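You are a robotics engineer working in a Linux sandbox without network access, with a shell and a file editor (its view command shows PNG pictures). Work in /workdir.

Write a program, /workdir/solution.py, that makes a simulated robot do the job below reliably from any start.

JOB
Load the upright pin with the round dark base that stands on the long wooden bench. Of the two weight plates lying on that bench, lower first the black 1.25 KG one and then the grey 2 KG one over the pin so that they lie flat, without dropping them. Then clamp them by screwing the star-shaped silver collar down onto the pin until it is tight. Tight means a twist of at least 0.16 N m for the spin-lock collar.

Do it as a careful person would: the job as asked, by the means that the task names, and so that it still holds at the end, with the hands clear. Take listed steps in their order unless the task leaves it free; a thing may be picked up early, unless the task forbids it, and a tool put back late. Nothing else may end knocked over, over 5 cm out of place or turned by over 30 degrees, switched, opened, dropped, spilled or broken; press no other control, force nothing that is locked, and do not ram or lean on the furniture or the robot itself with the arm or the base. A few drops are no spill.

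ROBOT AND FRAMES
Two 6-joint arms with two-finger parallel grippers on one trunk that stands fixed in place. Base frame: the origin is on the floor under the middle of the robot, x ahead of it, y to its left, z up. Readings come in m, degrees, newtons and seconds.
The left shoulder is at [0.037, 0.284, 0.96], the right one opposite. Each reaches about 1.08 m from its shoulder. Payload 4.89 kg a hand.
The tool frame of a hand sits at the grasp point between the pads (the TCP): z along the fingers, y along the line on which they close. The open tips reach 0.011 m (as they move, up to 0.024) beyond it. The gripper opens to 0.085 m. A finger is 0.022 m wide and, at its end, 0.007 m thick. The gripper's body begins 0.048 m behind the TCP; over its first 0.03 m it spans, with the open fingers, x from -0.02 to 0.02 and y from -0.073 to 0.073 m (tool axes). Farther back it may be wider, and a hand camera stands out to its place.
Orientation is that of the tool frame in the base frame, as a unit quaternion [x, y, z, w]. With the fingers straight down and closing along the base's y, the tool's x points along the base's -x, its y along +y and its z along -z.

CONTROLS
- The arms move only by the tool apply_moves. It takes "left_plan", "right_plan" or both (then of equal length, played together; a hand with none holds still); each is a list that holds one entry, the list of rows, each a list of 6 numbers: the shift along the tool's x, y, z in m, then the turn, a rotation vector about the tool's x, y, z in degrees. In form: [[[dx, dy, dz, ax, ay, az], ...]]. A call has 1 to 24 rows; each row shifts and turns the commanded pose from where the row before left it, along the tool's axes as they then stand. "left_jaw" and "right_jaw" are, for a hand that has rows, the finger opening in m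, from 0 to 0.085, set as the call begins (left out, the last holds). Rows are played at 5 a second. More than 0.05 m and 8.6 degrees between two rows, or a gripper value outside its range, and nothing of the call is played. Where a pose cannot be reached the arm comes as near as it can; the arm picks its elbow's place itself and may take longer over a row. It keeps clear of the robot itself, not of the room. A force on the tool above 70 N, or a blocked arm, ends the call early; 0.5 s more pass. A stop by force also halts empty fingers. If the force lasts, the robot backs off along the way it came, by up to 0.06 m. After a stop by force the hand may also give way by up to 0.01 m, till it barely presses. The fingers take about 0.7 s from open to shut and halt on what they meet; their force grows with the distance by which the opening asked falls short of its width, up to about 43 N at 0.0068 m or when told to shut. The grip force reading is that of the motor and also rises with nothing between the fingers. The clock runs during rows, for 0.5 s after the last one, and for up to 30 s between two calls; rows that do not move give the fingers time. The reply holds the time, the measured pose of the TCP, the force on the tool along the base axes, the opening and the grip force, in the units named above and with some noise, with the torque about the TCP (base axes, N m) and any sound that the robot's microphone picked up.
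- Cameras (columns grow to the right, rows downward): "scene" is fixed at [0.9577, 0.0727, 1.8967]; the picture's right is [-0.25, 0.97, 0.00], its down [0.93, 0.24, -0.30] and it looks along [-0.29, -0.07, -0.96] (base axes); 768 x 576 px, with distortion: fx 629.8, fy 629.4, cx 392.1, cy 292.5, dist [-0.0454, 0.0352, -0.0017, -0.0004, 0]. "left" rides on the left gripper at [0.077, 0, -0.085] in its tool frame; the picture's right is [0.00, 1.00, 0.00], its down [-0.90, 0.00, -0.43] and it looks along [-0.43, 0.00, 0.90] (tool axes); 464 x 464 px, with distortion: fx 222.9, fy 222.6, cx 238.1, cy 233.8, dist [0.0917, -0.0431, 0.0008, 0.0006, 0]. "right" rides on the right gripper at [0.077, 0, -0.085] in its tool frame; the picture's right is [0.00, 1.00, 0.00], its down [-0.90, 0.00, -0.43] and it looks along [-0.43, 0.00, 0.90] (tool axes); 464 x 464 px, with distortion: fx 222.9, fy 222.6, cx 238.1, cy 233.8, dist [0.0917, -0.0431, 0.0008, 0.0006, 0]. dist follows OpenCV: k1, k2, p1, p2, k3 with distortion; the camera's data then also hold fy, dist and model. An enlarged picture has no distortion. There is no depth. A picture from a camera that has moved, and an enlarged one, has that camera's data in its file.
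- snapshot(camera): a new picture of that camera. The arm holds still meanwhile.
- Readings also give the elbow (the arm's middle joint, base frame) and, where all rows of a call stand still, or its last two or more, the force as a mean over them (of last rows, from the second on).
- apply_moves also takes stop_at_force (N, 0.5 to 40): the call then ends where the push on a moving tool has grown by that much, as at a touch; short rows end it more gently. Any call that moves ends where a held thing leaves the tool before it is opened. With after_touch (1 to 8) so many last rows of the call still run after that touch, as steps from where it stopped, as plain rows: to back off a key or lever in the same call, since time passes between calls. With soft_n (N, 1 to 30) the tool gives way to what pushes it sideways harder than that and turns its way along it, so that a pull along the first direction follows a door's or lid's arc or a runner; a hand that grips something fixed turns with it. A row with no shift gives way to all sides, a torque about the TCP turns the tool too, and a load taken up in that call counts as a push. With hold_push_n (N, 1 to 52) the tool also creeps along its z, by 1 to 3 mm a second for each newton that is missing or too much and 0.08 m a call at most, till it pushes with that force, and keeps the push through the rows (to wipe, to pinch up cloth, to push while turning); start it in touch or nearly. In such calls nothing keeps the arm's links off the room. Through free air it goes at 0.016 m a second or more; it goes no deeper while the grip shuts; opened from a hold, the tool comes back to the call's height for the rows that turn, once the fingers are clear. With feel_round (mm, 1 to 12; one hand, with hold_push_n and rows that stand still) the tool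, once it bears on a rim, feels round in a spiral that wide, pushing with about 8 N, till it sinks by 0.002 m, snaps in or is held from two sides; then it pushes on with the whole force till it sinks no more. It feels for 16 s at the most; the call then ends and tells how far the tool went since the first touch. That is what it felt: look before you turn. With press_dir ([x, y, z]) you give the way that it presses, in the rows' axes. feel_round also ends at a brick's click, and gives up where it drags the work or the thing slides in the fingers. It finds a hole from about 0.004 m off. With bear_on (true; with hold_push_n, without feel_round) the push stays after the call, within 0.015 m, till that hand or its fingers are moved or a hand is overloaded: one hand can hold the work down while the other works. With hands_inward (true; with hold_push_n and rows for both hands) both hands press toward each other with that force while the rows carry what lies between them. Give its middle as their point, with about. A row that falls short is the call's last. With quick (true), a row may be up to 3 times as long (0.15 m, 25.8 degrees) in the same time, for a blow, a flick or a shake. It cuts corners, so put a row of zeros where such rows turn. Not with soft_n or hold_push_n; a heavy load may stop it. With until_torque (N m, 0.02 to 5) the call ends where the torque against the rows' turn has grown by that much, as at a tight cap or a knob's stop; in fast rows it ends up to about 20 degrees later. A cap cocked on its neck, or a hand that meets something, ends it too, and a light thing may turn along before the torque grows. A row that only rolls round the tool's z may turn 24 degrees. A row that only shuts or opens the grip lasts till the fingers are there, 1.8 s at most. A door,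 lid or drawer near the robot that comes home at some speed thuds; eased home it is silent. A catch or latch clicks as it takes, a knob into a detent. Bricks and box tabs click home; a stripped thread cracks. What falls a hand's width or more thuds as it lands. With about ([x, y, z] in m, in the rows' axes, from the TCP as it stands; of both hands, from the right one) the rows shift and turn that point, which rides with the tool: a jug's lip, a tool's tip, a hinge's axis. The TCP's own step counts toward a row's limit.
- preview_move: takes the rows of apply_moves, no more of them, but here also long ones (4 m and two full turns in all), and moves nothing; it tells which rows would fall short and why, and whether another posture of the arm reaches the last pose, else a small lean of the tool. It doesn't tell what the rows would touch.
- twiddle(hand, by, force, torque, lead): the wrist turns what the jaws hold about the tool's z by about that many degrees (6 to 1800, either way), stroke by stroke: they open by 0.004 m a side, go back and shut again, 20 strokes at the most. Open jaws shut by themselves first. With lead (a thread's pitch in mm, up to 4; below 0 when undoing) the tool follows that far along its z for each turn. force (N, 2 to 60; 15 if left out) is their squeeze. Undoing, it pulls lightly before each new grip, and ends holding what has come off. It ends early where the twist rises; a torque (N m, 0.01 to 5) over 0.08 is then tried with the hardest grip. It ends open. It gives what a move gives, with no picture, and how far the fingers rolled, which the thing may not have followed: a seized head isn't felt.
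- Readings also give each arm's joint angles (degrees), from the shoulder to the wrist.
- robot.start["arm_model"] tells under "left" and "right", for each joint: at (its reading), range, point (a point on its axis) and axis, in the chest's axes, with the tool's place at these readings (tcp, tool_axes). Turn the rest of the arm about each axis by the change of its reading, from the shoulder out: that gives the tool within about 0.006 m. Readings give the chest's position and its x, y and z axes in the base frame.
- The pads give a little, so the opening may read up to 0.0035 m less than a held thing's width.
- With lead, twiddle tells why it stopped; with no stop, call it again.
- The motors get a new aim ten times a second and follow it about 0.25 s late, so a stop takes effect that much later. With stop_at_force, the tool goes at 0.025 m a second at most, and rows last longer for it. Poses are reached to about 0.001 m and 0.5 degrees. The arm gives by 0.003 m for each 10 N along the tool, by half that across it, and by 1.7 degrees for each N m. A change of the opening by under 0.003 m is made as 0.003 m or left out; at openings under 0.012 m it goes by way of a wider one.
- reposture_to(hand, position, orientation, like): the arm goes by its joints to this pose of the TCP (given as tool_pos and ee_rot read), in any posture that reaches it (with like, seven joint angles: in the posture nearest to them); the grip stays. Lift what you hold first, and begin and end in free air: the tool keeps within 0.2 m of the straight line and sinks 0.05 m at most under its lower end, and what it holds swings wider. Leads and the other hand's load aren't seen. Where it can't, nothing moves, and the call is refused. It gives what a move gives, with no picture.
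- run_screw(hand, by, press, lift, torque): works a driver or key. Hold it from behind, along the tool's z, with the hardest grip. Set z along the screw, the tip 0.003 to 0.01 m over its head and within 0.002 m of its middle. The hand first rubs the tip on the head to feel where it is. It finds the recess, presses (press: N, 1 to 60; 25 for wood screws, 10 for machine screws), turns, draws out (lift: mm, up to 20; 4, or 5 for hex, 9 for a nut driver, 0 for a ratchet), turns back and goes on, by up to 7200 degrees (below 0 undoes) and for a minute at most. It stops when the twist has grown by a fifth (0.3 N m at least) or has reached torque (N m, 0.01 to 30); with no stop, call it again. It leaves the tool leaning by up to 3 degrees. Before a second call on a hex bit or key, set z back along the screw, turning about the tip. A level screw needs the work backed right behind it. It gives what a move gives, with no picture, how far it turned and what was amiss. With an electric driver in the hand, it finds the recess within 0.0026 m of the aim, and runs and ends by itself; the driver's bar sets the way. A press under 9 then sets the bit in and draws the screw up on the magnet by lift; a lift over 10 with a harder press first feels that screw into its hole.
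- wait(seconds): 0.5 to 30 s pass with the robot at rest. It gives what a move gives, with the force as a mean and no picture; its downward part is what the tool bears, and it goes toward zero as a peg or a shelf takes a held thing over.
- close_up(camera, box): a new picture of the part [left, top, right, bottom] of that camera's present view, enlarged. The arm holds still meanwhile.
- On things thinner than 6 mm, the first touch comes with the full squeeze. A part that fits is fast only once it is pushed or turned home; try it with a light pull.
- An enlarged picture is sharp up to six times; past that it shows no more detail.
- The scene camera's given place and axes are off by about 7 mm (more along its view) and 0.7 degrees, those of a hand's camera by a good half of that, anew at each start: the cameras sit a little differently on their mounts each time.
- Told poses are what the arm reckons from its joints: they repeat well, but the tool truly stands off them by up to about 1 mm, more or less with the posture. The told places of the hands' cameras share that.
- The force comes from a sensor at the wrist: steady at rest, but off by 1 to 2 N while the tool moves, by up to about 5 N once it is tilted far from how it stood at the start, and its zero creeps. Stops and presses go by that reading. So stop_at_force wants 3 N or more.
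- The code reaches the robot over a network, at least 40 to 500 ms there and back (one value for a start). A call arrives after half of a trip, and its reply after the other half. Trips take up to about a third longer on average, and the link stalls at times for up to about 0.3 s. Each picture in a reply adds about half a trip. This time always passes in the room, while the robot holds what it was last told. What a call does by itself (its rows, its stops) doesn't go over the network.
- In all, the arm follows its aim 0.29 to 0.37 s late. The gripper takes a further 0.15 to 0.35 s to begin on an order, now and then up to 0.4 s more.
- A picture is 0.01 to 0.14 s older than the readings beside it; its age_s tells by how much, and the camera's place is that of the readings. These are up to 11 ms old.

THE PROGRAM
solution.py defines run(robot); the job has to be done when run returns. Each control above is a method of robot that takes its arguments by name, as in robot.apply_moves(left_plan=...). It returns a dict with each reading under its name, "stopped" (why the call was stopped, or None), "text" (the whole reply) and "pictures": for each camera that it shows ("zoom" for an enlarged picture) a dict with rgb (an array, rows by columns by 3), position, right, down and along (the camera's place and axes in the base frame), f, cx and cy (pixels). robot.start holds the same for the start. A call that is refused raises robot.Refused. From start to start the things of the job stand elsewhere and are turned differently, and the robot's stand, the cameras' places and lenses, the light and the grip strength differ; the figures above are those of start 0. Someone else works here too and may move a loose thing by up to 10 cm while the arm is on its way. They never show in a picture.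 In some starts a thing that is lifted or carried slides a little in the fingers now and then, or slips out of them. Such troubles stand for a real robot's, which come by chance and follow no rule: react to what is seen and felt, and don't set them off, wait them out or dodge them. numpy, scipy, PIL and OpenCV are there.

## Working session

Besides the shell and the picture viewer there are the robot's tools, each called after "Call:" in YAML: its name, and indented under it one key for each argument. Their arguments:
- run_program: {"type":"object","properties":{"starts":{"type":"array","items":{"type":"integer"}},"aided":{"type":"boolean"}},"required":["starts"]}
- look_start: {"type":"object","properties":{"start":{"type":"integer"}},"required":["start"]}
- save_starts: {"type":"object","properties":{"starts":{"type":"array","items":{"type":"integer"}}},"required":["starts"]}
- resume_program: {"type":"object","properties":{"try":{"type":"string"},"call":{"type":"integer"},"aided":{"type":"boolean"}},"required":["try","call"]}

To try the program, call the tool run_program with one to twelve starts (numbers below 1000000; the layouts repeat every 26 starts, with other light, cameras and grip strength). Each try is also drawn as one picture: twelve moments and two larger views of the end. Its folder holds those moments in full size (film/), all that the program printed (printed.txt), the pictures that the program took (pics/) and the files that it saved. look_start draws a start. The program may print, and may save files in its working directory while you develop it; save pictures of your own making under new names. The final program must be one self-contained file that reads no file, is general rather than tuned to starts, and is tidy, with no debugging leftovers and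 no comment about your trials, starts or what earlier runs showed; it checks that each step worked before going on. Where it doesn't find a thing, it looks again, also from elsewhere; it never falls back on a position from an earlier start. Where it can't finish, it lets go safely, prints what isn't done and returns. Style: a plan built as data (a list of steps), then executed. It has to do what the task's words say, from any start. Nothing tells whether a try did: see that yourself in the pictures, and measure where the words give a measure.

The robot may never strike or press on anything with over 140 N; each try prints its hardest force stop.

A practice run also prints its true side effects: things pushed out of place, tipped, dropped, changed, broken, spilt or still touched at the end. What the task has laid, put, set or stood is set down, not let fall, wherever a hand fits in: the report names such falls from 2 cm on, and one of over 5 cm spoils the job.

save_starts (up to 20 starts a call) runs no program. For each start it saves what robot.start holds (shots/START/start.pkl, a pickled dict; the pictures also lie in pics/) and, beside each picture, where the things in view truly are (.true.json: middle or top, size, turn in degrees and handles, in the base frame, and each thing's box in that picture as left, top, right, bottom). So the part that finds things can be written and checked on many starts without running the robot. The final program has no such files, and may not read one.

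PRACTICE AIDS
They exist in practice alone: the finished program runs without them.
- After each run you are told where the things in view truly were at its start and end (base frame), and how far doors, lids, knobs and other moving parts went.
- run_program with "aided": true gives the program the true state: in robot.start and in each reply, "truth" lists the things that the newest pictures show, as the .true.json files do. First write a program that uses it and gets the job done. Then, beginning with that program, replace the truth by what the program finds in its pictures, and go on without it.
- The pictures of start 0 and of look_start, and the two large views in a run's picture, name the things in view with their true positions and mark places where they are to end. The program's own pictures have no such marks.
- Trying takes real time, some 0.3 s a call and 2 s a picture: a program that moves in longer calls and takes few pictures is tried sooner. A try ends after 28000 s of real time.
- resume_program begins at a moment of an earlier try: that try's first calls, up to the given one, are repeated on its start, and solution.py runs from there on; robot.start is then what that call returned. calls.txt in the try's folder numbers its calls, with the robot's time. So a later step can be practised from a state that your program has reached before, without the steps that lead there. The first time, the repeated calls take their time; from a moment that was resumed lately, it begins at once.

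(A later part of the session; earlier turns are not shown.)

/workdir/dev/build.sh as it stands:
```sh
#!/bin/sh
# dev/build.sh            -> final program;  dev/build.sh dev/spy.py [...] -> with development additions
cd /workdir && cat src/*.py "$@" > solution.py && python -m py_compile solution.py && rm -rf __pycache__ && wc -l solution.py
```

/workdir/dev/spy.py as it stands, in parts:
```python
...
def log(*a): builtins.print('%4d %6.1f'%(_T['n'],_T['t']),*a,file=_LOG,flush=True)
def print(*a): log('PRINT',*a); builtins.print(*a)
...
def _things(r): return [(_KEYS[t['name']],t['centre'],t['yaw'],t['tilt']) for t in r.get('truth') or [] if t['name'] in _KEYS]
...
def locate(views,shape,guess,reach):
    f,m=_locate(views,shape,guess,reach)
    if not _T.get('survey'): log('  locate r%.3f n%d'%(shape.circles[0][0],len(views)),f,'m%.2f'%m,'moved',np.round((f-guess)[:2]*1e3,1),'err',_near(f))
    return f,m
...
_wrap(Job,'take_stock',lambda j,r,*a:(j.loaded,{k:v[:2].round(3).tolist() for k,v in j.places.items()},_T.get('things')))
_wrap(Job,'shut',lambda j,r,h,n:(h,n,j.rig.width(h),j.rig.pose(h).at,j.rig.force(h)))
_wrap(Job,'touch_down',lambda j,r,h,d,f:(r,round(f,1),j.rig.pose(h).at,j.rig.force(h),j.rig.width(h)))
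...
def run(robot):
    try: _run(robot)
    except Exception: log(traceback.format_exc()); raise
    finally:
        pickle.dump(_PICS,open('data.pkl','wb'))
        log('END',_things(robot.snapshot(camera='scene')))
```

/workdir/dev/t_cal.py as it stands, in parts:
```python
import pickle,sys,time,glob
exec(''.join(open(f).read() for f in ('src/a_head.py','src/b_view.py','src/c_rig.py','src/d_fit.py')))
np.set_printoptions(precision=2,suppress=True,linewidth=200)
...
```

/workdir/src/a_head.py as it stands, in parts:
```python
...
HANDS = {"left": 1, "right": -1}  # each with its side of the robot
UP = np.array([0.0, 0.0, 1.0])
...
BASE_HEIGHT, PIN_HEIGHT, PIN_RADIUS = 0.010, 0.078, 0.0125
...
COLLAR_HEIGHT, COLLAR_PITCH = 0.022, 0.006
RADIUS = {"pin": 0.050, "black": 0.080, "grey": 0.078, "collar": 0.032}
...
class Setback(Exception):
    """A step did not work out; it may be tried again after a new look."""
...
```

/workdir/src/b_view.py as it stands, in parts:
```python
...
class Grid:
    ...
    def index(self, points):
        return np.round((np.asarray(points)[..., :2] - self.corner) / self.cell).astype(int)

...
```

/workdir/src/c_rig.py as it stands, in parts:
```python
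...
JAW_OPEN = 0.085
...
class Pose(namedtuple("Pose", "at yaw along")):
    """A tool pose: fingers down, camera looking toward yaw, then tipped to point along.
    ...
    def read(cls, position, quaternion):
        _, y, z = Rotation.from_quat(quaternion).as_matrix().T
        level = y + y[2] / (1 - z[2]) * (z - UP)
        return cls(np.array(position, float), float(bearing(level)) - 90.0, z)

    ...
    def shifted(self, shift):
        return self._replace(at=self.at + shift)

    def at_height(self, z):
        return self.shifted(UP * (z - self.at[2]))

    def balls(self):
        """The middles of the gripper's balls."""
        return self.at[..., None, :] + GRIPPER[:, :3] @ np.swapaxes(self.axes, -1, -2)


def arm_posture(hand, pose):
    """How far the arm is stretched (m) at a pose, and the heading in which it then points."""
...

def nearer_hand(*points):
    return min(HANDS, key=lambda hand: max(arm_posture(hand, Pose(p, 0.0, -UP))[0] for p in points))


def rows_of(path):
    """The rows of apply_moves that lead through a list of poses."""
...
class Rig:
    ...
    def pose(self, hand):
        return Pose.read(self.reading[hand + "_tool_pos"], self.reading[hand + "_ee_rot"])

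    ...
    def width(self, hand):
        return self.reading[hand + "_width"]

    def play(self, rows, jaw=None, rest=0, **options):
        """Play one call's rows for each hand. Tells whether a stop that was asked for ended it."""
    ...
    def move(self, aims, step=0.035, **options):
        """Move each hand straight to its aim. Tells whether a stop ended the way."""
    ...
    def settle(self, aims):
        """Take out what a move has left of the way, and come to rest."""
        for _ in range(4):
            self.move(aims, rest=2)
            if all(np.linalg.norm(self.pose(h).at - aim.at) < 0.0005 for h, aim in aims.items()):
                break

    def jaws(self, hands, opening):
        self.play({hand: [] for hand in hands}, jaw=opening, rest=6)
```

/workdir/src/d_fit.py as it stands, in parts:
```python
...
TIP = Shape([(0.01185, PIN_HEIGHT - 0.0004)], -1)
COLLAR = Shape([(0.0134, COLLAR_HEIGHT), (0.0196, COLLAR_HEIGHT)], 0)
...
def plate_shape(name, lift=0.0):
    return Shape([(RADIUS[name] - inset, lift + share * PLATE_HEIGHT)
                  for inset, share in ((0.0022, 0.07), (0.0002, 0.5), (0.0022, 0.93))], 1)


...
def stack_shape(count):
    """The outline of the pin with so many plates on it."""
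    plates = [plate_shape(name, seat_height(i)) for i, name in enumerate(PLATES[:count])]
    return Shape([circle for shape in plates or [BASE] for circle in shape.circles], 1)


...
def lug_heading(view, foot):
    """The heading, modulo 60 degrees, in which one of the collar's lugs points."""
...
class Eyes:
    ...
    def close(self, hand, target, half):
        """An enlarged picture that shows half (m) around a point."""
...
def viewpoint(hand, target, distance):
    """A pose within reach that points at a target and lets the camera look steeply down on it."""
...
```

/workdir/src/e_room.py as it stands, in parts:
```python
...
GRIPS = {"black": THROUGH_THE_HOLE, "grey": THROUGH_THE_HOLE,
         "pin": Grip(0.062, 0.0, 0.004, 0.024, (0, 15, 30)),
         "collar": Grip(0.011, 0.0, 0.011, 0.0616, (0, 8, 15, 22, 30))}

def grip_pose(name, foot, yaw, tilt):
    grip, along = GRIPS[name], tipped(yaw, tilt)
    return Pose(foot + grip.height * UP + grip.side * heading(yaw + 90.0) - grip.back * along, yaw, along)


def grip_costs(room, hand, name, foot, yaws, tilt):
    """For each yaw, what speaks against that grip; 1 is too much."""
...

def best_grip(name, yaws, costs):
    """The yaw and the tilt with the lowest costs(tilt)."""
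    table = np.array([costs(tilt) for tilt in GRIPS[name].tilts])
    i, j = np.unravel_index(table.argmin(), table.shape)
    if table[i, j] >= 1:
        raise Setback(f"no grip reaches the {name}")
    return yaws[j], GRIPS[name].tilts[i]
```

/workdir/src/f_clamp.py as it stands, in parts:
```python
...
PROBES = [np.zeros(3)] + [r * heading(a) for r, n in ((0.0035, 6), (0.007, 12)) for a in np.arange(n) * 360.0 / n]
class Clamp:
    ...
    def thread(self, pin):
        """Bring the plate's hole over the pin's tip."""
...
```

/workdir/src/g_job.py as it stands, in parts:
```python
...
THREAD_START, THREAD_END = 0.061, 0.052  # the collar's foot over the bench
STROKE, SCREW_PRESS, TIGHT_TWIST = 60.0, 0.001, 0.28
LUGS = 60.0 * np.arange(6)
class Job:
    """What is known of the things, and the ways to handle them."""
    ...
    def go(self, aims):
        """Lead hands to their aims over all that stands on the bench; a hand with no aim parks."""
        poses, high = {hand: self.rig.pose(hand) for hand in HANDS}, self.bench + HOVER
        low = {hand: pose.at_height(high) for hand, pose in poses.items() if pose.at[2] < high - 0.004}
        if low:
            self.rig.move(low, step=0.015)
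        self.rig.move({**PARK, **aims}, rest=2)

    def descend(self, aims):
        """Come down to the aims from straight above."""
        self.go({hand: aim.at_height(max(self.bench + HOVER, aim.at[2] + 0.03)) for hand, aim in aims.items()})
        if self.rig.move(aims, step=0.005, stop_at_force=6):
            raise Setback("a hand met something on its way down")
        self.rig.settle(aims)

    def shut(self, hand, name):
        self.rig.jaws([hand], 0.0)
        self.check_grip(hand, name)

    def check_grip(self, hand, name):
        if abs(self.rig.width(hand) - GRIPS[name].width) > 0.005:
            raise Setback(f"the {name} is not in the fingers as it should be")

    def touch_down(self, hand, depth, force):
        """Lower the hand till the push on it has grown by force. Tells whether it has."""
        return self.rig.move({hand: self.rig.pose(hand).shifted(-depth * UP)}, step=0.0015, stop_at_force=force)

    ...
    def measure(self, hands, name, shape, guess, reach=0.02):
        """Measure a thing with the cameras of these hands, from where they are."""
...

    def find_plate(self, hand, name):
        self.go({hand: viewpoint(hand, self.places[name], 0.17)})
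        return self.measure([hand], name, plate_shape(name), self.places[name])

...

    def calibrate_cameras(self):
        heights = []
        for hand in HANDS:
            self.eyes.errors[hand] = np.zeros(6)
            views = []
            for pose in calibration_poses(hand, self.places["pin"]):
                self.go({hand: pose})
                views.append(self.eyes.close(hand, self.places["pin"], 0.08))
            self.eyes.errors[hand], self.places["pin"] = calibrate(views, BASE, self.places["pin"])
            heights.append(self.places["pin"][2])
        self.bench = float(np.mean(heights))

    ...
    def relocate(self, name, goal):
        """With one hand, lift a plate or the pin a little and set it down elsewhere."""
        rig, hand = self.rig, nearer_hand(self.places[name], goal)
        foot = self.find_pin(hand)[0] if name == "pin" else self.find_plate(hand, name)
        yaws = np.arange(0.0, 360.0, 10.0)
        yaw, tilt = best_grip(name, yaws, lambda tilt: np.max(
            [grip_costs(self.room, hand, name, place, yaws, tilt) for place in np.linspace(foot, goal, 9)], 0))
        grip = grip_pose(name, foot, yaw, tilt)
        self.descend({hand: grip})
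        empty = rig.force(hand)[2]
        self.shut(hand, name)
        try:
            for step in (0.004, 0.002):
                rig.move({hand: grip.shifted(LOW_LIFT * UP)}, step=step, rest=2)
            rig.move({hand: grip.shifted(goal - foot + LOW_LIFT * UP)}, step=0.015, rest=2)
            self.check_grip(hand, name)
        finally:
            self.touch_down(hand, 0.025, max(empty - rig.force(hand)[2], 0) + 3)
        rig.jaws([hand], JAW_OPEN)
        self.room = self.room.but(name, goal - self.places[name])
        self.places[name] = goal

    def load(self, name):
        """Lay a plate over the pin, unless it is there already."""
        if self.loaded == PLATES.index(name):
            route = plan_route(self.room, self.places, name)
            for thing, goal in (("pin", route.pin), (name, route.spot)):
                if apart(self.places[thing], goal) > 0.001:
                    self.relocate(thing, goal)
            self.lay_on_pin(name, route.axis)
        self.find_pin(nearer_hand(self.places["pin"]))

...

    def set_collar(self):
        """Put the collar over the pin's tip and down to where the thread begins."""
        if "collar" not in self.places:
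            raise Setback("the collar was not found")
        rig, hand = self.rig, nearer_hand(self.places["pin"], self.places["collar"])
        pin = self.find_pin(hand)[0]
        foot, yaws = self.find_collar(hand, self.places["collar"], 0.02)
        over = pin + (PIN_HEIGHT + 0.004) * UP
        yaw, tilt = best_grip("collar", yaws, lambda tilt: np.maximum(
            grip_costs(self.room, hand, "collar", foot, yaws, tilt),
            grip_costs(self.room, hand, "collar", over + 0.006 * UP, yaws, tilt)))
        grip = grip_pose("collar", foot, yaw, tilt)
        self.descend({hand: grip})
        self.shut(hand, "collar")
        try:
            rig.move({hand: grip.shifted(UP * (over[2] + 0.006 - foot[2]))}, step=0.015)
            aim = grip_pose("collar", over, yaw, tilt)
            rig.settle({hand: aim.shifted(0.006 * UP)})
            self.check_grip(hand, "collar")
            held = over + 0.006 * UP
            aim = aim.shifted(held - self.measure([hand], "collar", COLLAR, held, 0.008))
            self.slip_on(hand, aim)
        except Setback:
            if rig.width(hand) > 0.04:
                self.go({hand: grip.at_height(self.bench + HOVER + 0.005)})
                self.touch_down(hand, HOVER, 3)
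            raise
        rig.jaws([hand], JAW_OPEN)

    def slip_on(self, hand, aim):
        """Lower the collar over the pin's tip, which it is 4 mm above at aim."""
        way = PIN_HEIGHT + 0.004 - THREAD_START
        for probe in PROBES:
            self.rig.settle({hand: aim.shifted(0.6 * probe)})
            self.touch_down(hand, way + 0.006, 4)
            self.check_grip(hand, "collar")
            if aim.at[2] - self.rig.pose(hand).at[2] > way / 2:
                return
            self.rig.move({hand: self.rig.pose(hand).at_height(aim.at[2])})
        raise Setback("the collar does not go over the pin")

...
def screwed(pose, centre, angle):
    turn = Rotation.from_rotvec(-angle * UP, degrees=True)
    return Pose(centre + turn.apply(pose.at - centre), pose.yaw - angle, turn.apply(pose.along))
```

```bash
cd /workdir; for s in 0 21; do echo "=== $s"; sed -n '/STEP put the collar/,$p' runs/016_start$s/log.txt | grep -v "identify\|TEXT" | cut -c1-150 | awk '/scr/{n++; if(n>6 && n<24) next} {print}'; done; echo === 4;  sed -n '/STEP put the collar/,$p' runs/016_start4/log.txt | head -12 | cut -c1-250
```

```text
=== 0
 163  304.6 STEP put the collar on the pin
 166  308.2   take_stock 2 {'pin': [0.802, 0.081], 'collar': [0.819, -0.116]} [('P', [0.803, 0.082, 0.8], -103.0, 0), ('pin', [0.803, 0.082, 0.819], -
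 166  308.2 find_pin right
 168  313.3   locate r0.078 n1 [0.803  0.0824 0.78  ] m0.85 moved [1.5 1.1] err P[0.  0.4] pin[0.  0.4] P[1.  0.4]
 169  313.3   locate r0.012 n1 [0.8025 0.0819 0.78  ] m1.00 moved [-0.6 -0.6] err P[-0.5 -0.1] pin[-0.5 -0.1] P[ 0.5 -0.1]
 169  313.3 find_collar right [ 0.8188 -0.116   0.78  ] 0.02
 171  316.0   locate r0.013 n1 [ 0.8198 -0.12    0.78  ] m0.98 moved [ 1.1 -4. ] err col[-0.2 -0. ]
 171  316.0   best_grip 359.089660961017 0
 178  330.1   shut right collar 0.062 [ 0.8204 -0.1196  0.8017] [0.3 0.6 0.7]
 183  337.2   locate r0.013 n1 [0.8024 0.0819 0.868 ] m0.98 moved [-0.1  0. ] err P[-0.6 -0.1] pin[-0.6 -0.1] P[ 0.4 -0.1] col[ 0.4 -0.1]
 183  337.2 slip_on right
 186  344.1   touch_down True 4 [0.8033 0.0817 0.8633] [0.4 0.7 0.6] 0.062
 187  346.6 STEP screw the collar tight
 191  351.7   take_stock 2 {'pin': [0.802, 0.081]} [('P', [0.803, 0.082, 0.8], -103.0, 0), ('pin', [0.803, 0.082, 0.819], -83.0, 0), ('P', [0.802, 0.0
 191  351.7 find_collar left [0.8016 0.0813 0.841 ] 0.02
 193  356.3   locate r0.013 n1 [0.8033 0.0823 0.841 ] m0.89 moved [1.6 1. ] err P[0.3 0.3] pin[0.3 0.3] P[1.3 0.3] col[0.3 0.3]
 193  356.3   best_grip 359.32038616059117 0
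 200  368.2   shut left collar 0.062 [0.8029 0.082  0.8627] [ 1.2 -2.4  0.1]
 201  370.4    scr 20.0 0.0607 [0.8028 0.082  0.8623] [ 1.1 -3.   1.6] [ 0.06 -0.01  0.02] 0.02
 202  372.5    scr 40.0 0.0603 [0.8028 0.0819 0.8621] [ 1.1 -2.7  1.8] [-0.01 -0.03  0.02] 0.02
 203  374.7    scr 60.0 0.06 [0.8028 0.0819 0.8618] [ 1.7 -3.2  1.9] [0.07 0.03 0.02] 0.02
 204  377.0   best_grip -0.6696116579729221 0
 209  386.6   shut left collar 0.062 [0.8029 0.082  0.8622] [-0.5  0.5  0. ]
 210  388.8    scr 20.0 0.0597 [0.8029 0.0819 0.8619] [-0.4  0.2  2.6] [-0.03 -0.05  0.01] 0.01
 211  390.9    scr 40.0 0.0593 [0.8028 0.0818 0.8616] [-0.3  0.1  2.4] [-0.01 -0.03  0.03] 0.03
 213  395.4   best_grip -0.5128743270585261 0
 216  402.3   shut left collar 0.062 [0.8031 0.0819 0.8611] [-0.3  0.2 -0.4]
 220  411.3   best_grip -0.7684745888601725 0
 222  416.6   shut left collar 0.0616 [0.8033 0.082  0.86  ] [-0.2  0.3 -0.5]
 226  425.6   best_grip -0.7684745888601725 0
 228  431.2   shut left collar 0.0616 [0.803  0.0819 0.8592] [-0.2 -0.1 -0.4]
 232  440.4   best_grip -0.5128743270585261 0
 235  447.3   shut left collar 0.0616 [0.8031 0.082  0.8586] [-0.5 -0.1 -0.3]
 239  456.7   best_grip -0.5128743270585261 0
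 244  466.3   shut left collar 0.0616 [0.8038 0.0822 0.8579] [-0.7  0.  -0.5]
 248  475.8   best_grip -0.6696116579729363 0
 253  485.4   shut left collar 0.062 [0.8034 0.0817 0.8566] [-2.2  2.4  2.7]
 255  489.7    scr 40.0 0.0533 [0.8033 0.0814 0.8558] [0.3 0.5 4.3] [0.26 0.17 0.04] 0.04
 256  491.9    scr 45.0 0.0533 [0.8032 0.0814 0.8557] [-0.3  0.5  2.6] [0.04 0.01 0.04] 0.04
 257  494.0    scr 50.0 0.0532 [0.8032 0.0814 0.8556] [-0.1  0.7  2.9] [0.03 0.03 0.04] 0.04
 258  496.2    scr 55.0 0.0531 [0.8031 0.0813 0.8556] [0.1 0.7 2.8] [0.02 0.05 0.05] 0.05
 259  498.3    scr 60.0 0.053 [0.8031 0.0813 0.8555] [0.  0.8 2.3] [0.02 0.05 0.04] 0.04
 260  500.7   best_grip -0.8264612760060714 0
 262  506.2   shut left collar 0.0616 [0.8033 0.0818 0.8553] [-2.1  2.9  0.7]
 263  508.4    scr 5.0 0.0529 [0.8033 0.0818 0.8552] [-1.5  3.1  2.1] [0.21 0.01 0.03] 0.03
 264  510.5    scr 10.0 0.0528 [0.8033 0.0818 0.8551] [-1.2  2.4  2.6] [0.3  0.02 0.03] 0.03
 265  512.7    scr 15.0 0.0528 [0.8033 0.0817 0.855 ] [0.6 0.4 2.5] [0.21 0.09 0.03] 0.03
 266  514.8    scr 20.0 0.0527 [0.8032 0.0817 0.8549] [ 1.1 -0.6  2.3] [0.3  0.08 0.04] 0.04
 267  517.0    scr 25.0 0.0526 [0.8032 0.0817 0.8548] [0.6 3.3 2.4] [ 0.12 -0.13  0.03] 0.03
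 268  519.1    scr 30.0 0.0525 [0.8029 0.0817 0.8538] [-2.9 -3.2  1. ] [-0.46  0.16 -0.01] -0.01
 269  521.4    scr 35.0 0.0524 [0.8033 0.0817 0.853 ] [ 3.3  4.  -0.5] [-0.37  0.23  0.07] 0.07
 270  523.6    scr 40.0 0.0523 [0.8031 0.0813 0.8525] [-4.5 -6.2 -0.4] [ 0.35 -0.12 -0.04] -0.04
 271  525.7    scr 45.0 0.0523 [0.8031 0.0806 0.8524] [ 1.7 -0.4 -1. ] [-0.61  0.43  0.16] 0.16
 272  527.9    scr 47.0 0.0522 [0.8034 0.0808 0.8522] [ 3.9  2.2 -1. ] [-0.73  0.67  0.21] 0.21
 273  530.0    scr 49.0 0.0522 [0.8034 0.0807 0.8521] [ 1.9  0.6 -1.2] [ 0.42 -0.5   0.01] 0.01
 274  532.2    scr 54.0 0.0521 [0.8032 0.0806 0.852 ] [ 0.7  0.  -0.6] [-0.64  0.59  0.18] 0.18
 275  534.3    scr 56.0 0.0521 [0.8032 0.0811 0.8519] [-5.6 -6.4 -0.4] [ 0.31 -0.59 -0.05] -0.05
 276  536.5    scr 61.0 0.052 [0.8029 0.0806 0.8517] [ 6.6  2.1 -5.5] [-0.42  0.32  0.13] 0.13
 277  539.0   best_grip -1.7505833657947676 0
 279  544.5   shut left collar 0.062 [0.8031 0.0811 0.8544] [-1.  -0.1  0.4]
 280  546.7    scr 5.0 0.052 [0.8031 0.0811 0.8543] [-0.5  0.   3. ] [ 0.01 -0.04  0.29] 0.29
 281  549.2 PRINT The collar is tight, at 0.29 N m.
 281  549.2 let_go
 284  556.9 PRINT Done.
 284  556.9 END [('P', [0.803, 0.081, 0.8], -110.0, 0), ('pin', [0.803, 0.081, 0.819], -90.0, 0), ('P', [0.802, 0.081, 0.82], 157.0, 0)]
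=== 21
 171  336.6 STEP put the collar on the pin
 174  340.3   take_stock 2 {'pin': [0.897, 0.088], 'collar': [0.922, -0.069]} [('P', [0.896, 0.087, 0.8], 164.0, 0), ('pin', [0.896, 0.087, 0.819], 16
 174  340.3 find_pin right
 177  348.3   locate r0.078 n1 [0.8945 0.0866 0.7797] m1.00 moved [-2.1 -1.3] err P[-1.5 -0.4] pin[-1.5 -0.4] P[-0.5 -0.4]
 178  348.3   locate r0.012 n1 [0.8949 0.0872 0.7797] m1.00 moved [0.3 0.6] err P[-1.1  0.2] pin[-1.1  0.2] P[-0.1  0.2]
 178  348.3 find_collar right [ 0.9218 -0.0694  0.7797] 0.02
 180  353.9   locate r0.013 n1 [ 0.9197 -0.0698  0.7797] m0.94 moved [-2.1 -0.5] err col[-0.3  0.2]
 180  353.9   best_grip 418.39429009462106 22
 186  368.4   shut right collar 0.0619 [ 0.9175 -0.0729  0.801 ] [ 0.2 -0.5 -1.2]
 192  376.9   locate r0.013 n1 [0.8941 0.0867 0.8677] m0.94 moved [-0.7 -0.5] err P[-1.9 -0.3] pin[-1.9 -0.3] P[-0.9 -0.3] col[-0.9  0.7]
 192  376.9 slip_on right
 197  386.8   touch_down True 4 [0.8932 0.085  0.8627] [-0.2 -0.5 -0.7] 0.0619
 198  389.2 STEP screw the collar tight
 202  394.5   take_stock 2 {'pin': [0.897, 0.088]} [('P', [0.896, 0.087, 0.8], 164.0, 0), ('pin', [0.896, 0.087, 0.819], 167.0, 0), ('P', [0.895, 0.08
 202  394.5 find_collar left [0.8967 0.0876 0.8407] 0.02
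 204  399.2   locate r0.013 n1 [0.8956 0.0874 0.8407] m0.81 moved [-1.1 -0.3] err P[-0.4  0.4] pin[-0.4  0.4] P[0.6 0.4] col[-0.4  0.4]
 204  399.2   best_grip 359.49811943767037 8
 211  411.7   shut left collar 0.0616 [0.894  0.0871 0.862 ] [ 0.5  0.4 -0.2]
 212  414.0    scr 20.0 0.0607 [0.8941 0.0876 0.8617] [ 0.9 -0.1  2.5] [0.   0.05 0.02] 0.02
 213  416.2    scr 40.0 0.0603 [0.8944 0.0881 0.8614] [ 0.1 -0.7  2.5] [0.02 0.01 0.03] 0.03
 214  418.4    scr 60.0 0.06 [0.8947 0.0884 0.8611] [ 1.5 -0.7  3.6] [0.07 0.11 0.05] 0.05
 215  420.8   best_grip -0.4301845167422016 8
 217  426.7   shut left collar 0.0616 [0.8936 0.0873 0.8619] [0.5 0.4 0.4]
 218  428.9    scr 20.0 0.0597 [0.8938 0.0881 0.8617] [-3.4  2.4  1.6] [-0.04 -0.08  0.05] 0.05
 219  431.1    scr 40.0 0.0593 [0.8941 0.0886 0.8614] [-1.8  3.3  1. ] [ 0.   -0.08  0.06] 0.06
 221  436.2   best_grip -0.8437043253356649 8
 224  443.4   shut left collar 0.0616 [0.8937 0.0872 0.8608] [ 3.9 -2.3 -0.1]
 228  452.5   best_grip -0.4301845167421874 8
 233  462.6   shut left collar 0.0619 [0.8931 0.0872 0.8599] [0.2 0.2 0.1]
 237  472.3   best_grip -0.4301845167421874 8
 242  482.4   shut left collar 0.0619 [0.893  0.0873 0.8597] [-1.5 -1.7  1. ]
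 246  491.9   best_grip -0.4301845167421874 8
 249  499.2   shut left collar 0.0616 [0.8933 0.0872 0.8584] [-0.7 -2.3  0.9]
 253  508.2   best_grip -0.17379809957996883 8
 256  515.3   shut left collar 0.0619 [0.8932 0.0872 0.8567] [0.7 0.6 0.3]
 260  524.6   best_grip 0.08265894636132032 8
 262  530.4   shut left collar 0.0619 [0.8938 0.0873 0.8561] [0.8 0.1 0.4]
 264  534.9    scr 40.0 0.0533 [0.8941 0.0884 0.8554] [-0.2  0.5  2.3] [-0.08 -0.05  0.02] 0.02
 265  537.1    scr 45.0 0.0533 [0.8942 0.0885 0.8553] [ 0.6 -0.3  3.2] [-0.01  0.02  0.  ] -0.0
 266  539.3    scr 50.0 0.0532 [0.8943 0.0886 0.8552] [-0.2  0.3  3.4] [ 0.03 -0.07  0.05] 0.05
 267  541.5    scr 55.0 0.0531 [0.8944 0.0887 0.8551] [3.1 1.9 2.4] [-0.02 -0.01  0.03] 0.02
 268  543.7    scr 60.0 0.053 [0.8945 0.0887 0.855 ] [2.4 1.7 1.8] [ 0.   -0.03  0.04] 0.04
 269  546.1   best_grip 0.2395379691515771 8
 273  554.9   shut left collar 0.0619 [0.8937 0.0871 0.854 ] [-0.6  1.1  0.2]
 274  557.1    scr 5.0 0.0529 [0.8937 0.0872 0.8539] [-0.6  0.4  2.2] [-0.15 -0.16  0.02] 0.02
 275  559.3    scr 10.0 0.0528 [0.8937 0.0874 0.8539] [-3.5  2.2  2.8] [ 0.05 -0.09  0.05] 0.05
 276  561.6    scr 15.0 0.0528 [0.8938 0.0875 0.8538] [0.  1.6 2.7] [-0.26  0.11  0.04] 0.04
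 277  563.8    scr 20.0 0.0527 [0.8938 0.0876 0.8536] [-3.1  1.1  3. ] [-0.17  0.06  0.04] 0.04
 278  566.0    scr 25.0 0.0526 [0.8939 0.0879 0.8537] [-2.9  1.9  0.9] [ 0.04 -0.05  0.02] 0.02
 279  568.2    scr 30.0 0.0525 [0.8939 0.088  0.8535] [-2.1  1.8  0. ] [0.15 0.12 0.02] 0.02
 280  570.4    scr 35.0 0.0524 [0.8941 0.0881 0.8534] [-2.2  1.9  1.3] [-0.07  0.08  0.07] 0.07
 281  572.7    scr 40.0 0.0523 [0.8942 0.0882 0.8533] [-3.4  1.4  1.7] [-0.16  0.27  0.14] 0.14
 282  574.9    scr 42.0 0.0523 [0.8942 0.0882 0.8533] [-1.3  3.3  0.2] [0.02 0.07 0.14] 0.14
 283  577.1    scr 44.0 0.0523 [0.8943 0.0882 0.8533] [-1.1  3.  -0.2] [0.02 0.01 0.16] 0.16
 284  579.4    scr 46.0 0.0522 [0.8943 0.0882 0.8532] [ 1.7  3.9 -0.6] [-0.32  0.34  0.18] 0.17
 285  581.6    scr 48.0 0.0522 [0.8944 0.0882 0.8532] [-1.2  3.2  0.4] [-0.04  0.01  0.22] 0.22
 286  583.8    scr 50.0 0.0522 [0.8943 0.0882 0.8531] [-1.2  3.4  0.4] [ 0.02 -0.01  0.25] 0.25
 287  586.0    scr 52.0 0.0521 [0.8944 0.0882 0.8531] [ 2.1  1.7 -0.4] [ 0.   -0.03  0.27] 0.27
 288  588.2    scr 54.0 0.0521 [0.8944 0.0882 0.8531] [ 2.6  1.1 -0.3] [0.14 0.05 0.29] 0.29
 289  590.7   best_grip 6.921237946632047 8
 292  598.0   shut left collar 0.0619 [0.8938 0.087  0.8535] [ 0.3 -0.1  0.4]
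 293  600.2    scr 5.0 0.052 [0.8938 0.0871 0.8534] [ 0.4 -0.1  2.5] [-0.04 -0.02  0.26] 0.26
 294  602.4    scr 7.0 0.052 [0.8938 0.0872 0.8534] [0.8 0.  2.8] [0.01 0.05 0.27] 0.27
 295  604.6    scr 9.0 0.052 [0.8936 0.0872 0.8533] [0.7 0.2 2.6] [0.   0.1  0.65] 0.65
 296  607.0   best_grip -0.6896098836688935 8
 298  611.1   shut left collar 0.0616 [0.8936 0.0872 0.8536] [0.  0.6 0.1]
 299  613.3    scr 5.0 0.052 [0.8936 0.0873 0.8535] [ 0.9 -0.9  0.9] [0.21 0.   0.71] 0.71
 300  615.9 PRINT The collar is tight, at 0.71 N m.
 300  615.9 let_go
 303  624.2 PRINT Done.
 303  624.2 END [('P', [0.895, 0.087, 0.8], 161.0, 0), ('pin', [0.896, 0.087, 0.819], 164.0, 0), ('P', [0.895, 0.087, 0.82], 116.0, 0)]
=== 4
 164  370.4 STEP put the collar on the pin
 167  375.6   identify 2 ok pin 1.00(0.898,0.057,-1.0) | P  | C 0.76(0.871,-0.073,0.0)
 167  375.6   take_stock 2 {'pin': [0.898, 0.057], 'collar': [0.871, -0.073]} [('P', [0.895, 0.057, 0.8], 19.0, 0), ('pin', [0.896, 0.057, 0.819], 17.0, 0), ('P', [0.895, 0.057, 0.82], 158.0, 0)]
 167  375.6 find_pin left
 169  381.9   locate r0.078 n1 [0.8953 0.0568 0.7796] m1.00 moved [-2.3  0.3] err P[ 0.3 -0.2] pin[-0.7 -0.2] P[ 0.3 -0.2]
 170  381.9   locate r0.012 n1 [0.896  0.0572 0.7796] m1.00 moved [0.7 0.4] err P[1.  0.2] pin[-0.   0.2] P[1.  0.2]
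 170  381.9 find_collar left [ 0.8714 -0.0727  0.7796] 0.02
 172  388.3   locate r0.013 n1 [ 0.8706 -0.07    0.7796] m0.93 moved [-0.8  2.7] err col[ 0.6 -0. ]
 172  388.3 PRINT put the collar on the pin: no grip reaches the collar
 172  388.3 let_go
 177  399.9   identify 2 ok pin 0.97(0.900,0.056,-1.2) | P  | C 0.67(0.870,-0.074,0.0)
 177  399.9   take_stock 2 {'pin': [0.9, 0.056], 'collar': [0.87, -0.074]} [('P', [0.895, 0.057, 0.8], 19.0, 0), ('pin', [0.896, 0.057, 0.819], 17.0, 0), ('P', [0.895, 0.057, 0.82], 158.0, 0)]
```

View /workdir/runs/016_start4/film.png

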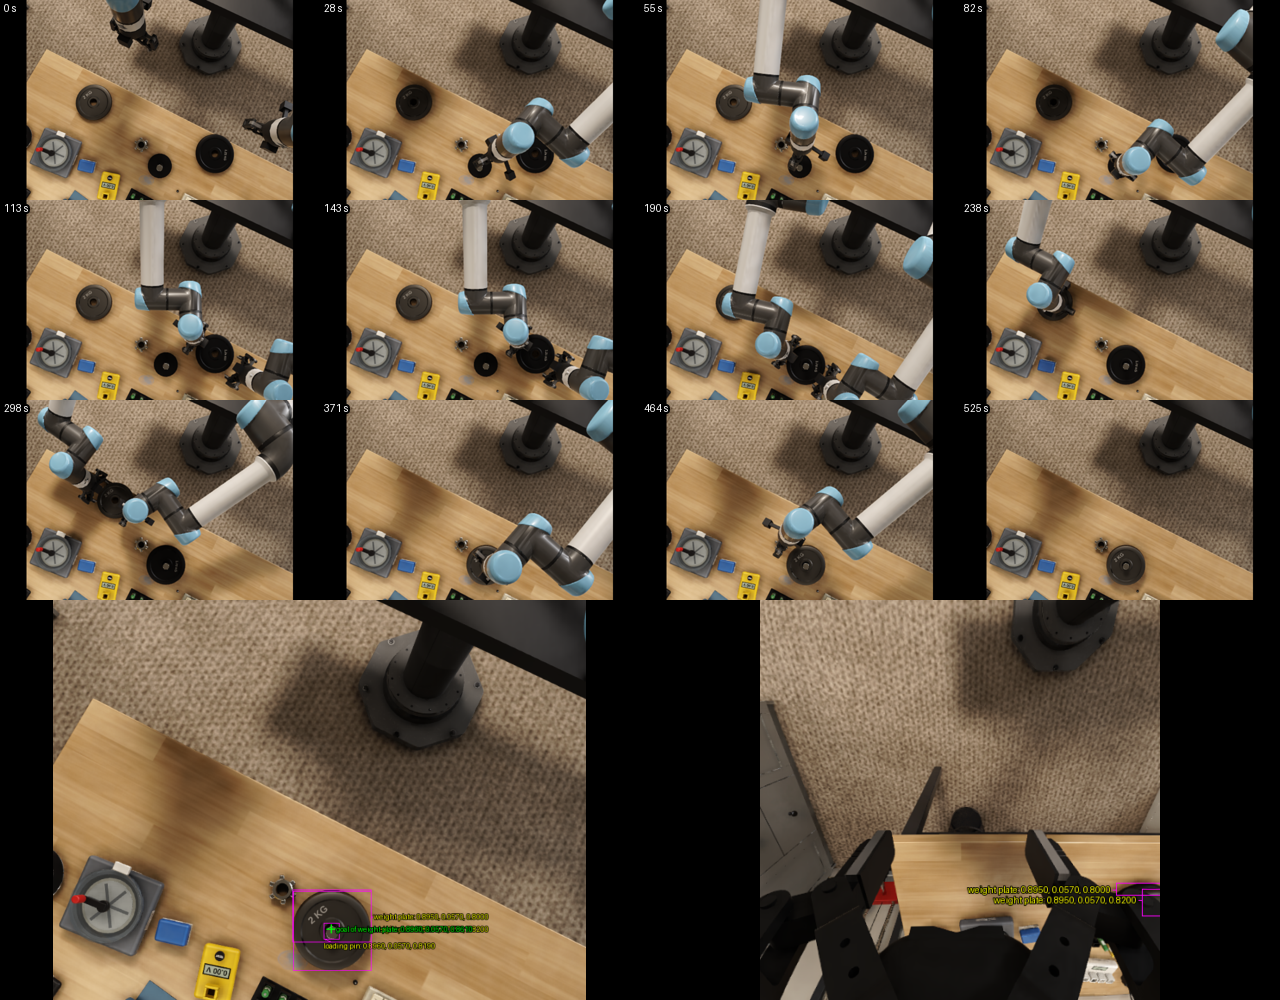

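```bash
cd /workdir && cat > dev/r2.py <<'EOF'
def run(robot):
    job=Job(robot); _T['job']=job; rig=job.rig; hand='left'; tilt=0
    def tr():
        r=robot.snapshot(camera='scene'); return [t[1:3] for t in _things(r) if t[0]!='P']
    grip=rig.pose(hand); grip=Pose(grip.at,grip.yaw,-UP)
    for stroke in range(4):
        force,moment=rig.force(hand),rig.moment(hand)
        rig.jaws([hand],JAW); log('shut',rig.width(hand),rig.reading['left_gripper_force'],tr())
        angle=0; twist=0
        while angle<60 and twist<0.45:
            step=5.0
            path=[screwed(grip,grip.at,angle+s*step).shifted(-s*(0.006*step/360+PRESS*(angle==0))*UP) for s in np.linspace(0,1,4)]
            rig.play({hand:rows_of(path)},rest=3); angle+=step
            m=rig.moment(hand)-moment; twist=m[2]
            log('scr',angle,round(rig.pose(hand).yaw,1),rig.pose(hand).at,rig.force(hand)-force,m.round(2),rig.width(hand))
        yaw=rig.pose(hand).yaw; rig.jaws([hand],JAW_OPEN); log('open',tr())
        if twist>=0.45: break
        grip=Pose(grip.at-0.001*UP,yaw+60,-UP); rig.move({hand:grip},rest=2)
EOF
(echo; echo "JAW=0.060; PRESS=0.0005") > dev/v.py; dev/build.sh dev/spy.py dev/v.py dev/r2.py; sed -n 250,254p runs/016_start0/calls.txt
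```

```text
1212 solution.py
250 480.1 s apply_moves
251 481.4 s apply_moves
252 482.8 s apply_moves
253 485.4 s apply_moves
254 487.5 s apply_moves
```

Call:
resume_program:
  try: "016_start0"
  call: 252
  aided: true

```text
start 0: the program ran to its end; ended at 544 s after 33 calls; force stops 0; side effects: none; picture: runs/017_start0/film.png
truly, at the start (base frame, m): weight plate middle [0.796, 0.407, 0.79], turned -103.0 degrees; loading pin middle [0.803, 0.082, 0.819], turned -83.0 degrees; weight plate middle [0.735, -0.397, 0.79], turned 164.0 degrees
truly, at the end (base frame, m): weight plate middle [0.803, 0.082, 0.8], turned -103.0 degrees; loading pin middle [0.803, 0.082, 0.819], turned -83.0 degrees; weight plate middle [0.802, 0.082, 0.82], turned 164.0 degrees; spin-lock collar middle [0.803, 0.082, 0.843], turned 90.0 degrees; thumb screw middle [0.92, 0.1, 0.786], turned 30.0 degrees; cream keyboard second control key middle [0.926, 0.149, 0.806], slid to -0.0 (shut 0.0, open 0.004); cream keyboard menu key middle [0.926, 0.173, 0.806], slid to -0.0 (shut 0.0, open 0.004); cream keyboard second shift key middle [0.945, 0.163, 0.806], slid to -0.0 (shut 0.0, open 0.004); cream keyboard fn key middle [0.926, 0.197, 0.806], slid to -0.0 (shut 0.0, open 0.004); orange keycap middle [0.964, 0.159, 0.806], turned -90.0 degrees; cream keyboard query key middle [0.945, 0.199, 0.806], slid to -0.0 (shut 0.0, open 0.004); cream keyboard second alt key middle [0.926, 0.22, 0.806], slid to -0.0 (shut 0.0, open 0.004); cream keyboard slash key middle [0.983, 0.152, 0.806], slid to -0.0 (shut 0.0, open 0.004); cream keyboard quote key middle [0.964, 0.19, 0.806], slid to -0.0 (shut 0.0, open 0.004); cream keyboard dot key middle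 [0.945, 0.218, 0.806], slid to -0.0 (shut 0.0, open 0.004); cream keyboard right bracket key middle [0.983, 0.175, 0.806], slid to -0.0 (shut 0.0, open 0.004)
truly, parts that move: cream keyboard second alt key slides from 0 (shut) to 4 (open) mm: -0 at the start, -0 to -0 on the way, -0 at the end; cream keyboard space key slides from 0 (shut) to 4 (open) mm: -0 at the start, -0 to -0 on the way, -0 at the end; cream keyboard fn key slides from 0 (shut) to 4 (open) mm: -0 at the start, -0 to -0 on the way, -0 at the end; cream keyboard second control key slides from 0 (shut) to 4 (open) mm: -0 at the start, -0 to -0 on the way, -0 at the end; cream keyboard menu key slides from 0 (shut) to 4 (open) mm: -0 at the start, -0 to -0 on the way, -0 at the end; cream keyboard second shift key slides from 0 (shut) to 4 (open) mm: -0 at the start, -0 to -0 on the way, -0 at the end; cream keyboard query key slides from 0 (shut) to 4 (open) mm: -0 at the start, -0 to -0 on the way, -0 at the end; cream keyboard dot key slides from 0 (shut) to 4 (open) mm: -0 at the start, -0 to -0 on the way, -0 at the end
```

```bash
cd /workdir; cut -c1-170 runs/017_start0/log.txt
```

```text
   1  485.6 shut 0.062 20.2 [([0.803, 0.082, 0.819], -83.0), ([0.803, 0.082, 0.845], -151.0)]
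   2  487.7 scr 5.0 -5.3 [0.8032 0.0817 0.8567] [-0.8  2.4  1.9] [0.3  0.09 0.02] 0.062
   3  489.7 scr 10.0 -10.4 [0.8032 0.0816 0.8567] [-0.9  2.3  1.8] [0.3  0.1  0.04] 0.062
   4  491.6 scr 15.0 -15.5 [0.8031 0.0816 0.8566] [ 0.6 -0.2  2.3] [0.29 0.06 0.02] 0.062
   5  493.6 scr 20.0 -20.6 [0.8031 0.0816 0.8565] [ 0.8 -0.2  2.5] [0.28 0.08 0.05] 0.062
   6  495.5 scr 25.0 -25.2 [0.8031 0.0816 0.8564] [0.4 0.2 2.7] [0.26 0.03 0.04] 0.062
   7  497.5 scr 30.0 -30.4 [0.8031 0.0816 0.8563] [0.7 0.2 3. ] [0.02 0.07 0.03] 0.062
   8  499.4 scr 35.0 -35.7 [0.8031 0.0817 0.8561] [-0.1  0.5  2.5] [ 0.   -0.03  0.04] 0.062
   9  501.4 scr 40.0 -40.6 [0.8031 0.0817 0.856 ] [0.2 0.2 2.7] [0.05 0.   0.03] 0.062
  10  503.3 scr 45.0 -45.3 [0.803  0.0817 0.856 ] [-0.3 -0.1  0.3] [ 0.01 -0.06  0.04] 0.062
  11  505.3 scr 50.0 -50.4 [0.803  0.0817 0.8559] [-0.2  0.   0. ] [ 0.   -0.01  0.03] 0.062
  12  507.3 scr 55.0 -55.7 [0.803  0.0817 0.8558] [0.  0.3 0.4] [-0.03  0.02  0.03] 0.062
  13  509.3 scr 60.0 -60.6 [0.8029 0.0817 0.8557] [ 0.  -0.1  0.1] [0.02 0.01 0.03] 0.062
  14  511.6 open [([0.803, 0.082, 0.819], -83.0), ([0.803, 0.082, 0.844], 149.0)]
  16  517.5 shut 0.062 20.6 [([0.803, 0.082, 0.819], -83.0), ([0.803, 0.082, 0.844], 149.0)]
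  17  519.7 scr 5.0 -5.5 [0.8041 0.0817 0.856 ] [1.6 3.1 0.9] [-0.06  0.08  0.04] 0.062
  18  521.6 scr 10.0 -10.4 [0.8041 0.0816 0.8559] [1.6 3.3 0.8] [-0.08  0.08  0.04] 0.062
  19  523.6 scr 15.0 -15.6 [0.804  0.0815 0.8558] [2.  2.9 0.8] [-0.03  0.13  0.04] 0.062
  20  525.6 scr 20.0 -20.6 [0.804  0.0814 0.8557] [-1.7  3.   1. ] [-0.07  0.04  0.03] 0.062
  21  527.5 scr 25.0 -25.5 [0.8043 0.0812 0.8556] [-1.5  2.9  1.1] [-0.06  0.08  0.04] 0.062
  22  529.5 scr 30.0 -30.7 [0.8043 0.0811 0.8555] [-1.6  3.   1.4] [-0.07  0.06  0.03] 0.062
  23  531.4 scr 35.0 -35.5 [0.8042 0.081  0.8554] [-1.7  3.3  1.6] [-0.1   0.06  0.09] 0.062
  24  533.4 scr 40.0 -40.4 [0.8041 0.0809 0.8553] [-0.5  0.5  2. ] [-0.05 -0.04  0.15] 0.062
  25  535.3 scr 45.0 -45.0 [0.804  0.0808 0.8552] [-0.1  0.  -0.7] [-0.03  0.    0.2 ] 0.062
  26  537.3 scr 50.0 -50.3 [0.8039 0.0807 0.8552] [ 0.1  0.  -0.7] [-0.02  0.06  0.25] 0.062
  27  539.2 scr 55.0 -55.2 [0.8038 0.0804 0.8551] [ 0.   0.3 -0.2] [-0.07  0.04  0.29] 0.062
  28  541.2 scr 60.0 -59.5 [0.8037 0.0804 0.855 ] [ 0.1  0.  -0.2] [-0.05  0.06  0.47] 0.062
  29  543.7 open [([0.803, 0.082, 0.819], -83.0), ([0.803, 0.082, 0.843], 90.0)]
```

```bash
cd /workdir && python - <<'EOF'
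def sub(p,a,b):
    s=open(p).read(); assert s.count(a)==1,(p,a,s.count(a)); open(p,'w').write(s.replace(a,b))
sub('src/c_rig.py','''def nearer_hand(*points):
    return min(HANDS, key=lambda hand: max(arm_posture(hand, Pose(p, 0.0, -UP))[0] for p in points))
''','''def nearer_hand(point):
    return min(HANDS, key=lambda hand: arm_posture(hand, Pose(point, 0.0, -UP))[0])
''')
sub('src/c_rig.py','''        for _ in range(4):
            self.move(aims, rest=2)
            if all(np.linalg.norm(self.pose(h).at - aim.at) < 0.0005 for h, aim in aims.items()):''','''        for _ in range(3):
            self.move(aims, rest=2)
            if all(np.linalg.norm(self.pose(h).at - aim.at) < 0.0008 for h, aim in aims.items()):''')
sub('src/c_rig.py','''    def balls(self):''','''    def turned(self, centre, degrees):
        """The pose turned about the upright axis through a point, anticlockwise from above."""
        turn = Rotation.from_rotvec(degrees * UP, degrees=True)
        return Pose(centre + turn.apply(self.at - centre), self.yaw + degrees, turn.apply(self.along))

    def balls(self):''')
s=open('src/e_room.py').read()
a=s.index('def best_grip')
s=s[:a]+'''def best_grip(name, yaws, costs, hands=HANDS):
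    """The hand, yaw and tilt for which costs(hand, tilt) is lowest."""
    cost, *grip = min((cost, hand, yaw, tilt) for hand in hands for tilt in GRIPS[name].tilts
                      for cost, yaw in zip(costs(hand, tilt), yaws))
    if cost >= 1:
        raise Setback(f"no grip reaches the {name}")
    return grip
'''
s=s.replace('''

def grip_pose(name''','''ALL_YAWS = np.arange(0.0, 360.0, 10.0)


def grip_pose(name''')
open('src/e_room.py','w').write(s)

sub('src/g_job.py','''        rig, hand = self.rig, nearer_hand(self.places[name], goal)
        foot = self.find_pin(hand)[0] if name == "pin" else self.find_plate(hand, name)
        yaws = np.arange(0.0, 360.0, 10.0)
        yaw, tilt = best_grip(name, yaws, lambda tilt: np.max(
            [grip_costs(self.room, hand, name, place, yaws, tilt) for place in np.linspace(foot, goal, 9)], 0))
''','''        rig, foot = self.rig, self.find_pin()[0] if name == "pin" else self.find_plate(name)
        hand, yaw, tilt = best_grip(name, ALL_YAWS, lambda hand, tilt: np.max(
            [grip_costs(self.room, hand, name, place, ALL_YAWS, tilt) for place in np.linspace(foot, goal, 9)], 0))
''')
s=open('src/g_job.py').read()
a=s.index('    def find_plate'); b=s.index('    def calibrate_cameras')
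s=s[:a]+'''    def look_at(self, target, distance):
        """Point the nearer hand at a target. Tells which hand that is."""
        hand = nearer_hand(target)
        self.go({hand: viewpoint(hand, target, distance)})
        return hand

    def find_plate(self, name):
        return self.measure([self.look_at(self.places[name], 0.17)], name, plate_shape(name), self.places[name])

    def find_pin(self):
        """The pin's foot, and that of its outline: plates lie round the pin with some play."""
        hand = self.look_at(self.places["pin"] + PIN_HEIGHT * UP, 0.12)
        outline = self.places["pin"] = self.measure([hand], "pin", stack_shape(self.loaded), self.places["pin"], 0.025)
        return self.measure([hand], "pin's tip", TIP, outline, 0.005) if self.loaded else outline, outline

    def find_collar(self, guess, reach):
        """The collar's foot, and the yaws in which the fingers close on two of its lugs."""
        top = guess + COLLAR_HEIGHT * UP
        view = self.eyes.close(self.look_at(top, 0.11), top, RADIUS["collar"] + reach)
        foot, merit = locate([view], COLLAR, guess, reach)
        if merit < 0.65:
            raise Setback("the collar is not where it was")
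        return foot, lug_heading(view, foot) + 90.0 + LUGS

'''+s[b:]
s=s.replace('self.find_pin(nearer_hand(self.places["pin"]))','self.find_pin()')
s=s.replace('''    def shut(self, hand, name):
        self.rig.jaws([hand], 0.0)
''','''    def shut(self, hand, name, opening=0.0):
        self.rig.jaws([hand], opening)
''')
s=s.replace('STROKE, SCREW_PRESS, TIGHT_TWIST = 60.0, 0.001, 0.28','STROKE, SCREW_PRESS, SCREW_OPENING, TIGHT_TWIST = 60.0, 0.0008, 0.0598, 0.24')
a=s.index('    def set_collar')
s=s[:a]+'''    def set_collar(self):
        """Put the collar over the pin's tip and down to where the thread begins."""
        if "collar" not in self.places:
            raise Setback("the collar was not found")
        rig, over = self.rig, self.find_pin()[0] + (PIN_HEIGHT + 0.010) * UP
        foot, yaws = self.find_collar(self.places["collar"], 0.02)

        def over_pin(hand, tilt):
            return grip_costs(self.room, hand, "collar", over, ALL_YAWS, tilt)

        hand, yaw, tilt = best_grip("collar", yaws, lambda hand, tilt: over_pin(hand, tilt).min()
                                    + grip_costs(self.room, hand, "collar", foot, yaws, tilt))
        grip = grip_pose("collar", foot, yaw, tilt)
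        aim = grip_pose("collar", over, ALL_YAWS[over_pin(hand, tilt).argmin()], tilt)
        self.descend({hand: grip})
        self.shut(hand, "collar")
        try:
            rig.move({hand: grip.at_height(aim.at[2])}, step=0.015)
            rig.settle({hand: aim})
            self.check_grip(hand, "collar")
            held = self.measure([hand], "collar", COLLAR, over, 0.008)
            self.slip_on(hand, rig.pose(hand).shifted(over - held))
        except Setback:
            if rig.width(hand) > 0.04:
                self.go({hand: grip.at_height(aim.at[2])})
                self.touch_down(hand, aim.at[2] - grip.at[2] + 0.010, 3)
            raise
        rig.jaws([hand], JAW_OPEN)

    def slip_on(self, hand, aim):
        """Lower the collar, which is 10 mm over the pin's tip at aim, onto the thread."""
        way = PIN_HEIGHT + 0.010 - THREAD_START
        for probe in PROBES:
            self.rig.settle({hand: aim.shifted(0.6 * probe)})
            self.touch_down(hand, way + 0.005, 4)
            self.check_grip(hand, "collar")
            if aim.at[2] - self.rig.pose(hand).at[2] > way - 0.009:
                return
            self.rig.move({hand: self.rig.pose(hand).at_height(aim.at[2])})
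        raise Setback("the collar does not go over the pin")

    def tighten(self):
        """Screw the collar down, stroke by stroke, till a fresh grip finds it tight at once."""
        rig, hands = self.rig, HANDS
        foot, yaws = self.find_collar(self.places["pin"] + self.collar_height * UP, 0.02)
        for count in range(20):
            hand, yaw, tilt = best_grip("collar", yaws, lambda hand, tilt: np.max(
                [grip_costs(self.room, hand, "collar", foot, yaws - share * STROKE, tilt) for share in (0, 0.5, 1)], 0), hands)
            grip, hands = grip_pose("collar", foot, yaw, tilt), [hand]
            (rig.settle if count else self.descend)({hand: grip})
            angle, twist = self.stroke(hand, grip, foot)
            pose = rig.pose(hand)
            foot = at_height(pose.at + GRIPS["collar"].back * pose.along, self.bench + self.collar_height)
            yaws = pose.yaw + LUGS
            rig.jaws(hands, JAW_OPEN)
            if twist > TIGHT_TWIST and angle < 8:
                if self.collar_height > THREAD_END + 0.003:
                    raise Setback("the collar has jammed above the plates")
                print(f"The collar is tight, at {twist:.2f} N m.")
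                return
        raise Setback("the collar does not get tight")

    def stroke(self, hand, grip, foot):
        """Take the collar and turn it clockwise, more finely near its seat. Tells how far, and the twist."""
        rig = self.rig
        force, moment = rig.force(hand), rig.moment(hand)
        self.shut(hand, "collar", SCREW_OPENING)
        angle = twist = 0.0
        while angle < STROKE and twist <= TIGHT_TWIST:
            step = 5.0 if twist > TIGHT_TWIST / 2 or self.collar_height < THREAD_END + 0.0009 else 20.0
            sink = min(COLLAR_PITCH * step / 360, self.collar_height - THREAD_END)
            down = -UP * (sink if angle else sink + SCREW_PRESS)
            path = [grip.turned(foot, -angle - share * step).shifted(share * down) for share in np.linspace(0, 1, 5)]
            rig.play({hand: rows_of(path)}, rest=3)
            angle, self.collar_height = angle + step, self.collar_height - sink
            twist = (rig.moment(hand) - moment + np.cross(path[-1].at - foot, rig.force(hand) - force))[2]
            log('   scr', angle, round(self.collar_height, 4), rig.pose(hand).at, rig.force(hand) - force, (rig.moment(hand) - moment).round(2), round(twist, 2))
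        return angle, twist
'''
open('src/g_job.py','w').write(s)
sub('dev/spy.py',"lambda j,r,h,n:(h,n","lambda j,r,h,n,*o:(h,n")
sub('dev/spy.py',"log('END',_things(robot.snapshot(camera='scene')))","log('END',_things(robot.snapshot(camera='scene')),_things(robot.snapshot(camera='left')))")
EOF
dev/build.sh dev/spy.py
```

```text
1195 solution.py
```

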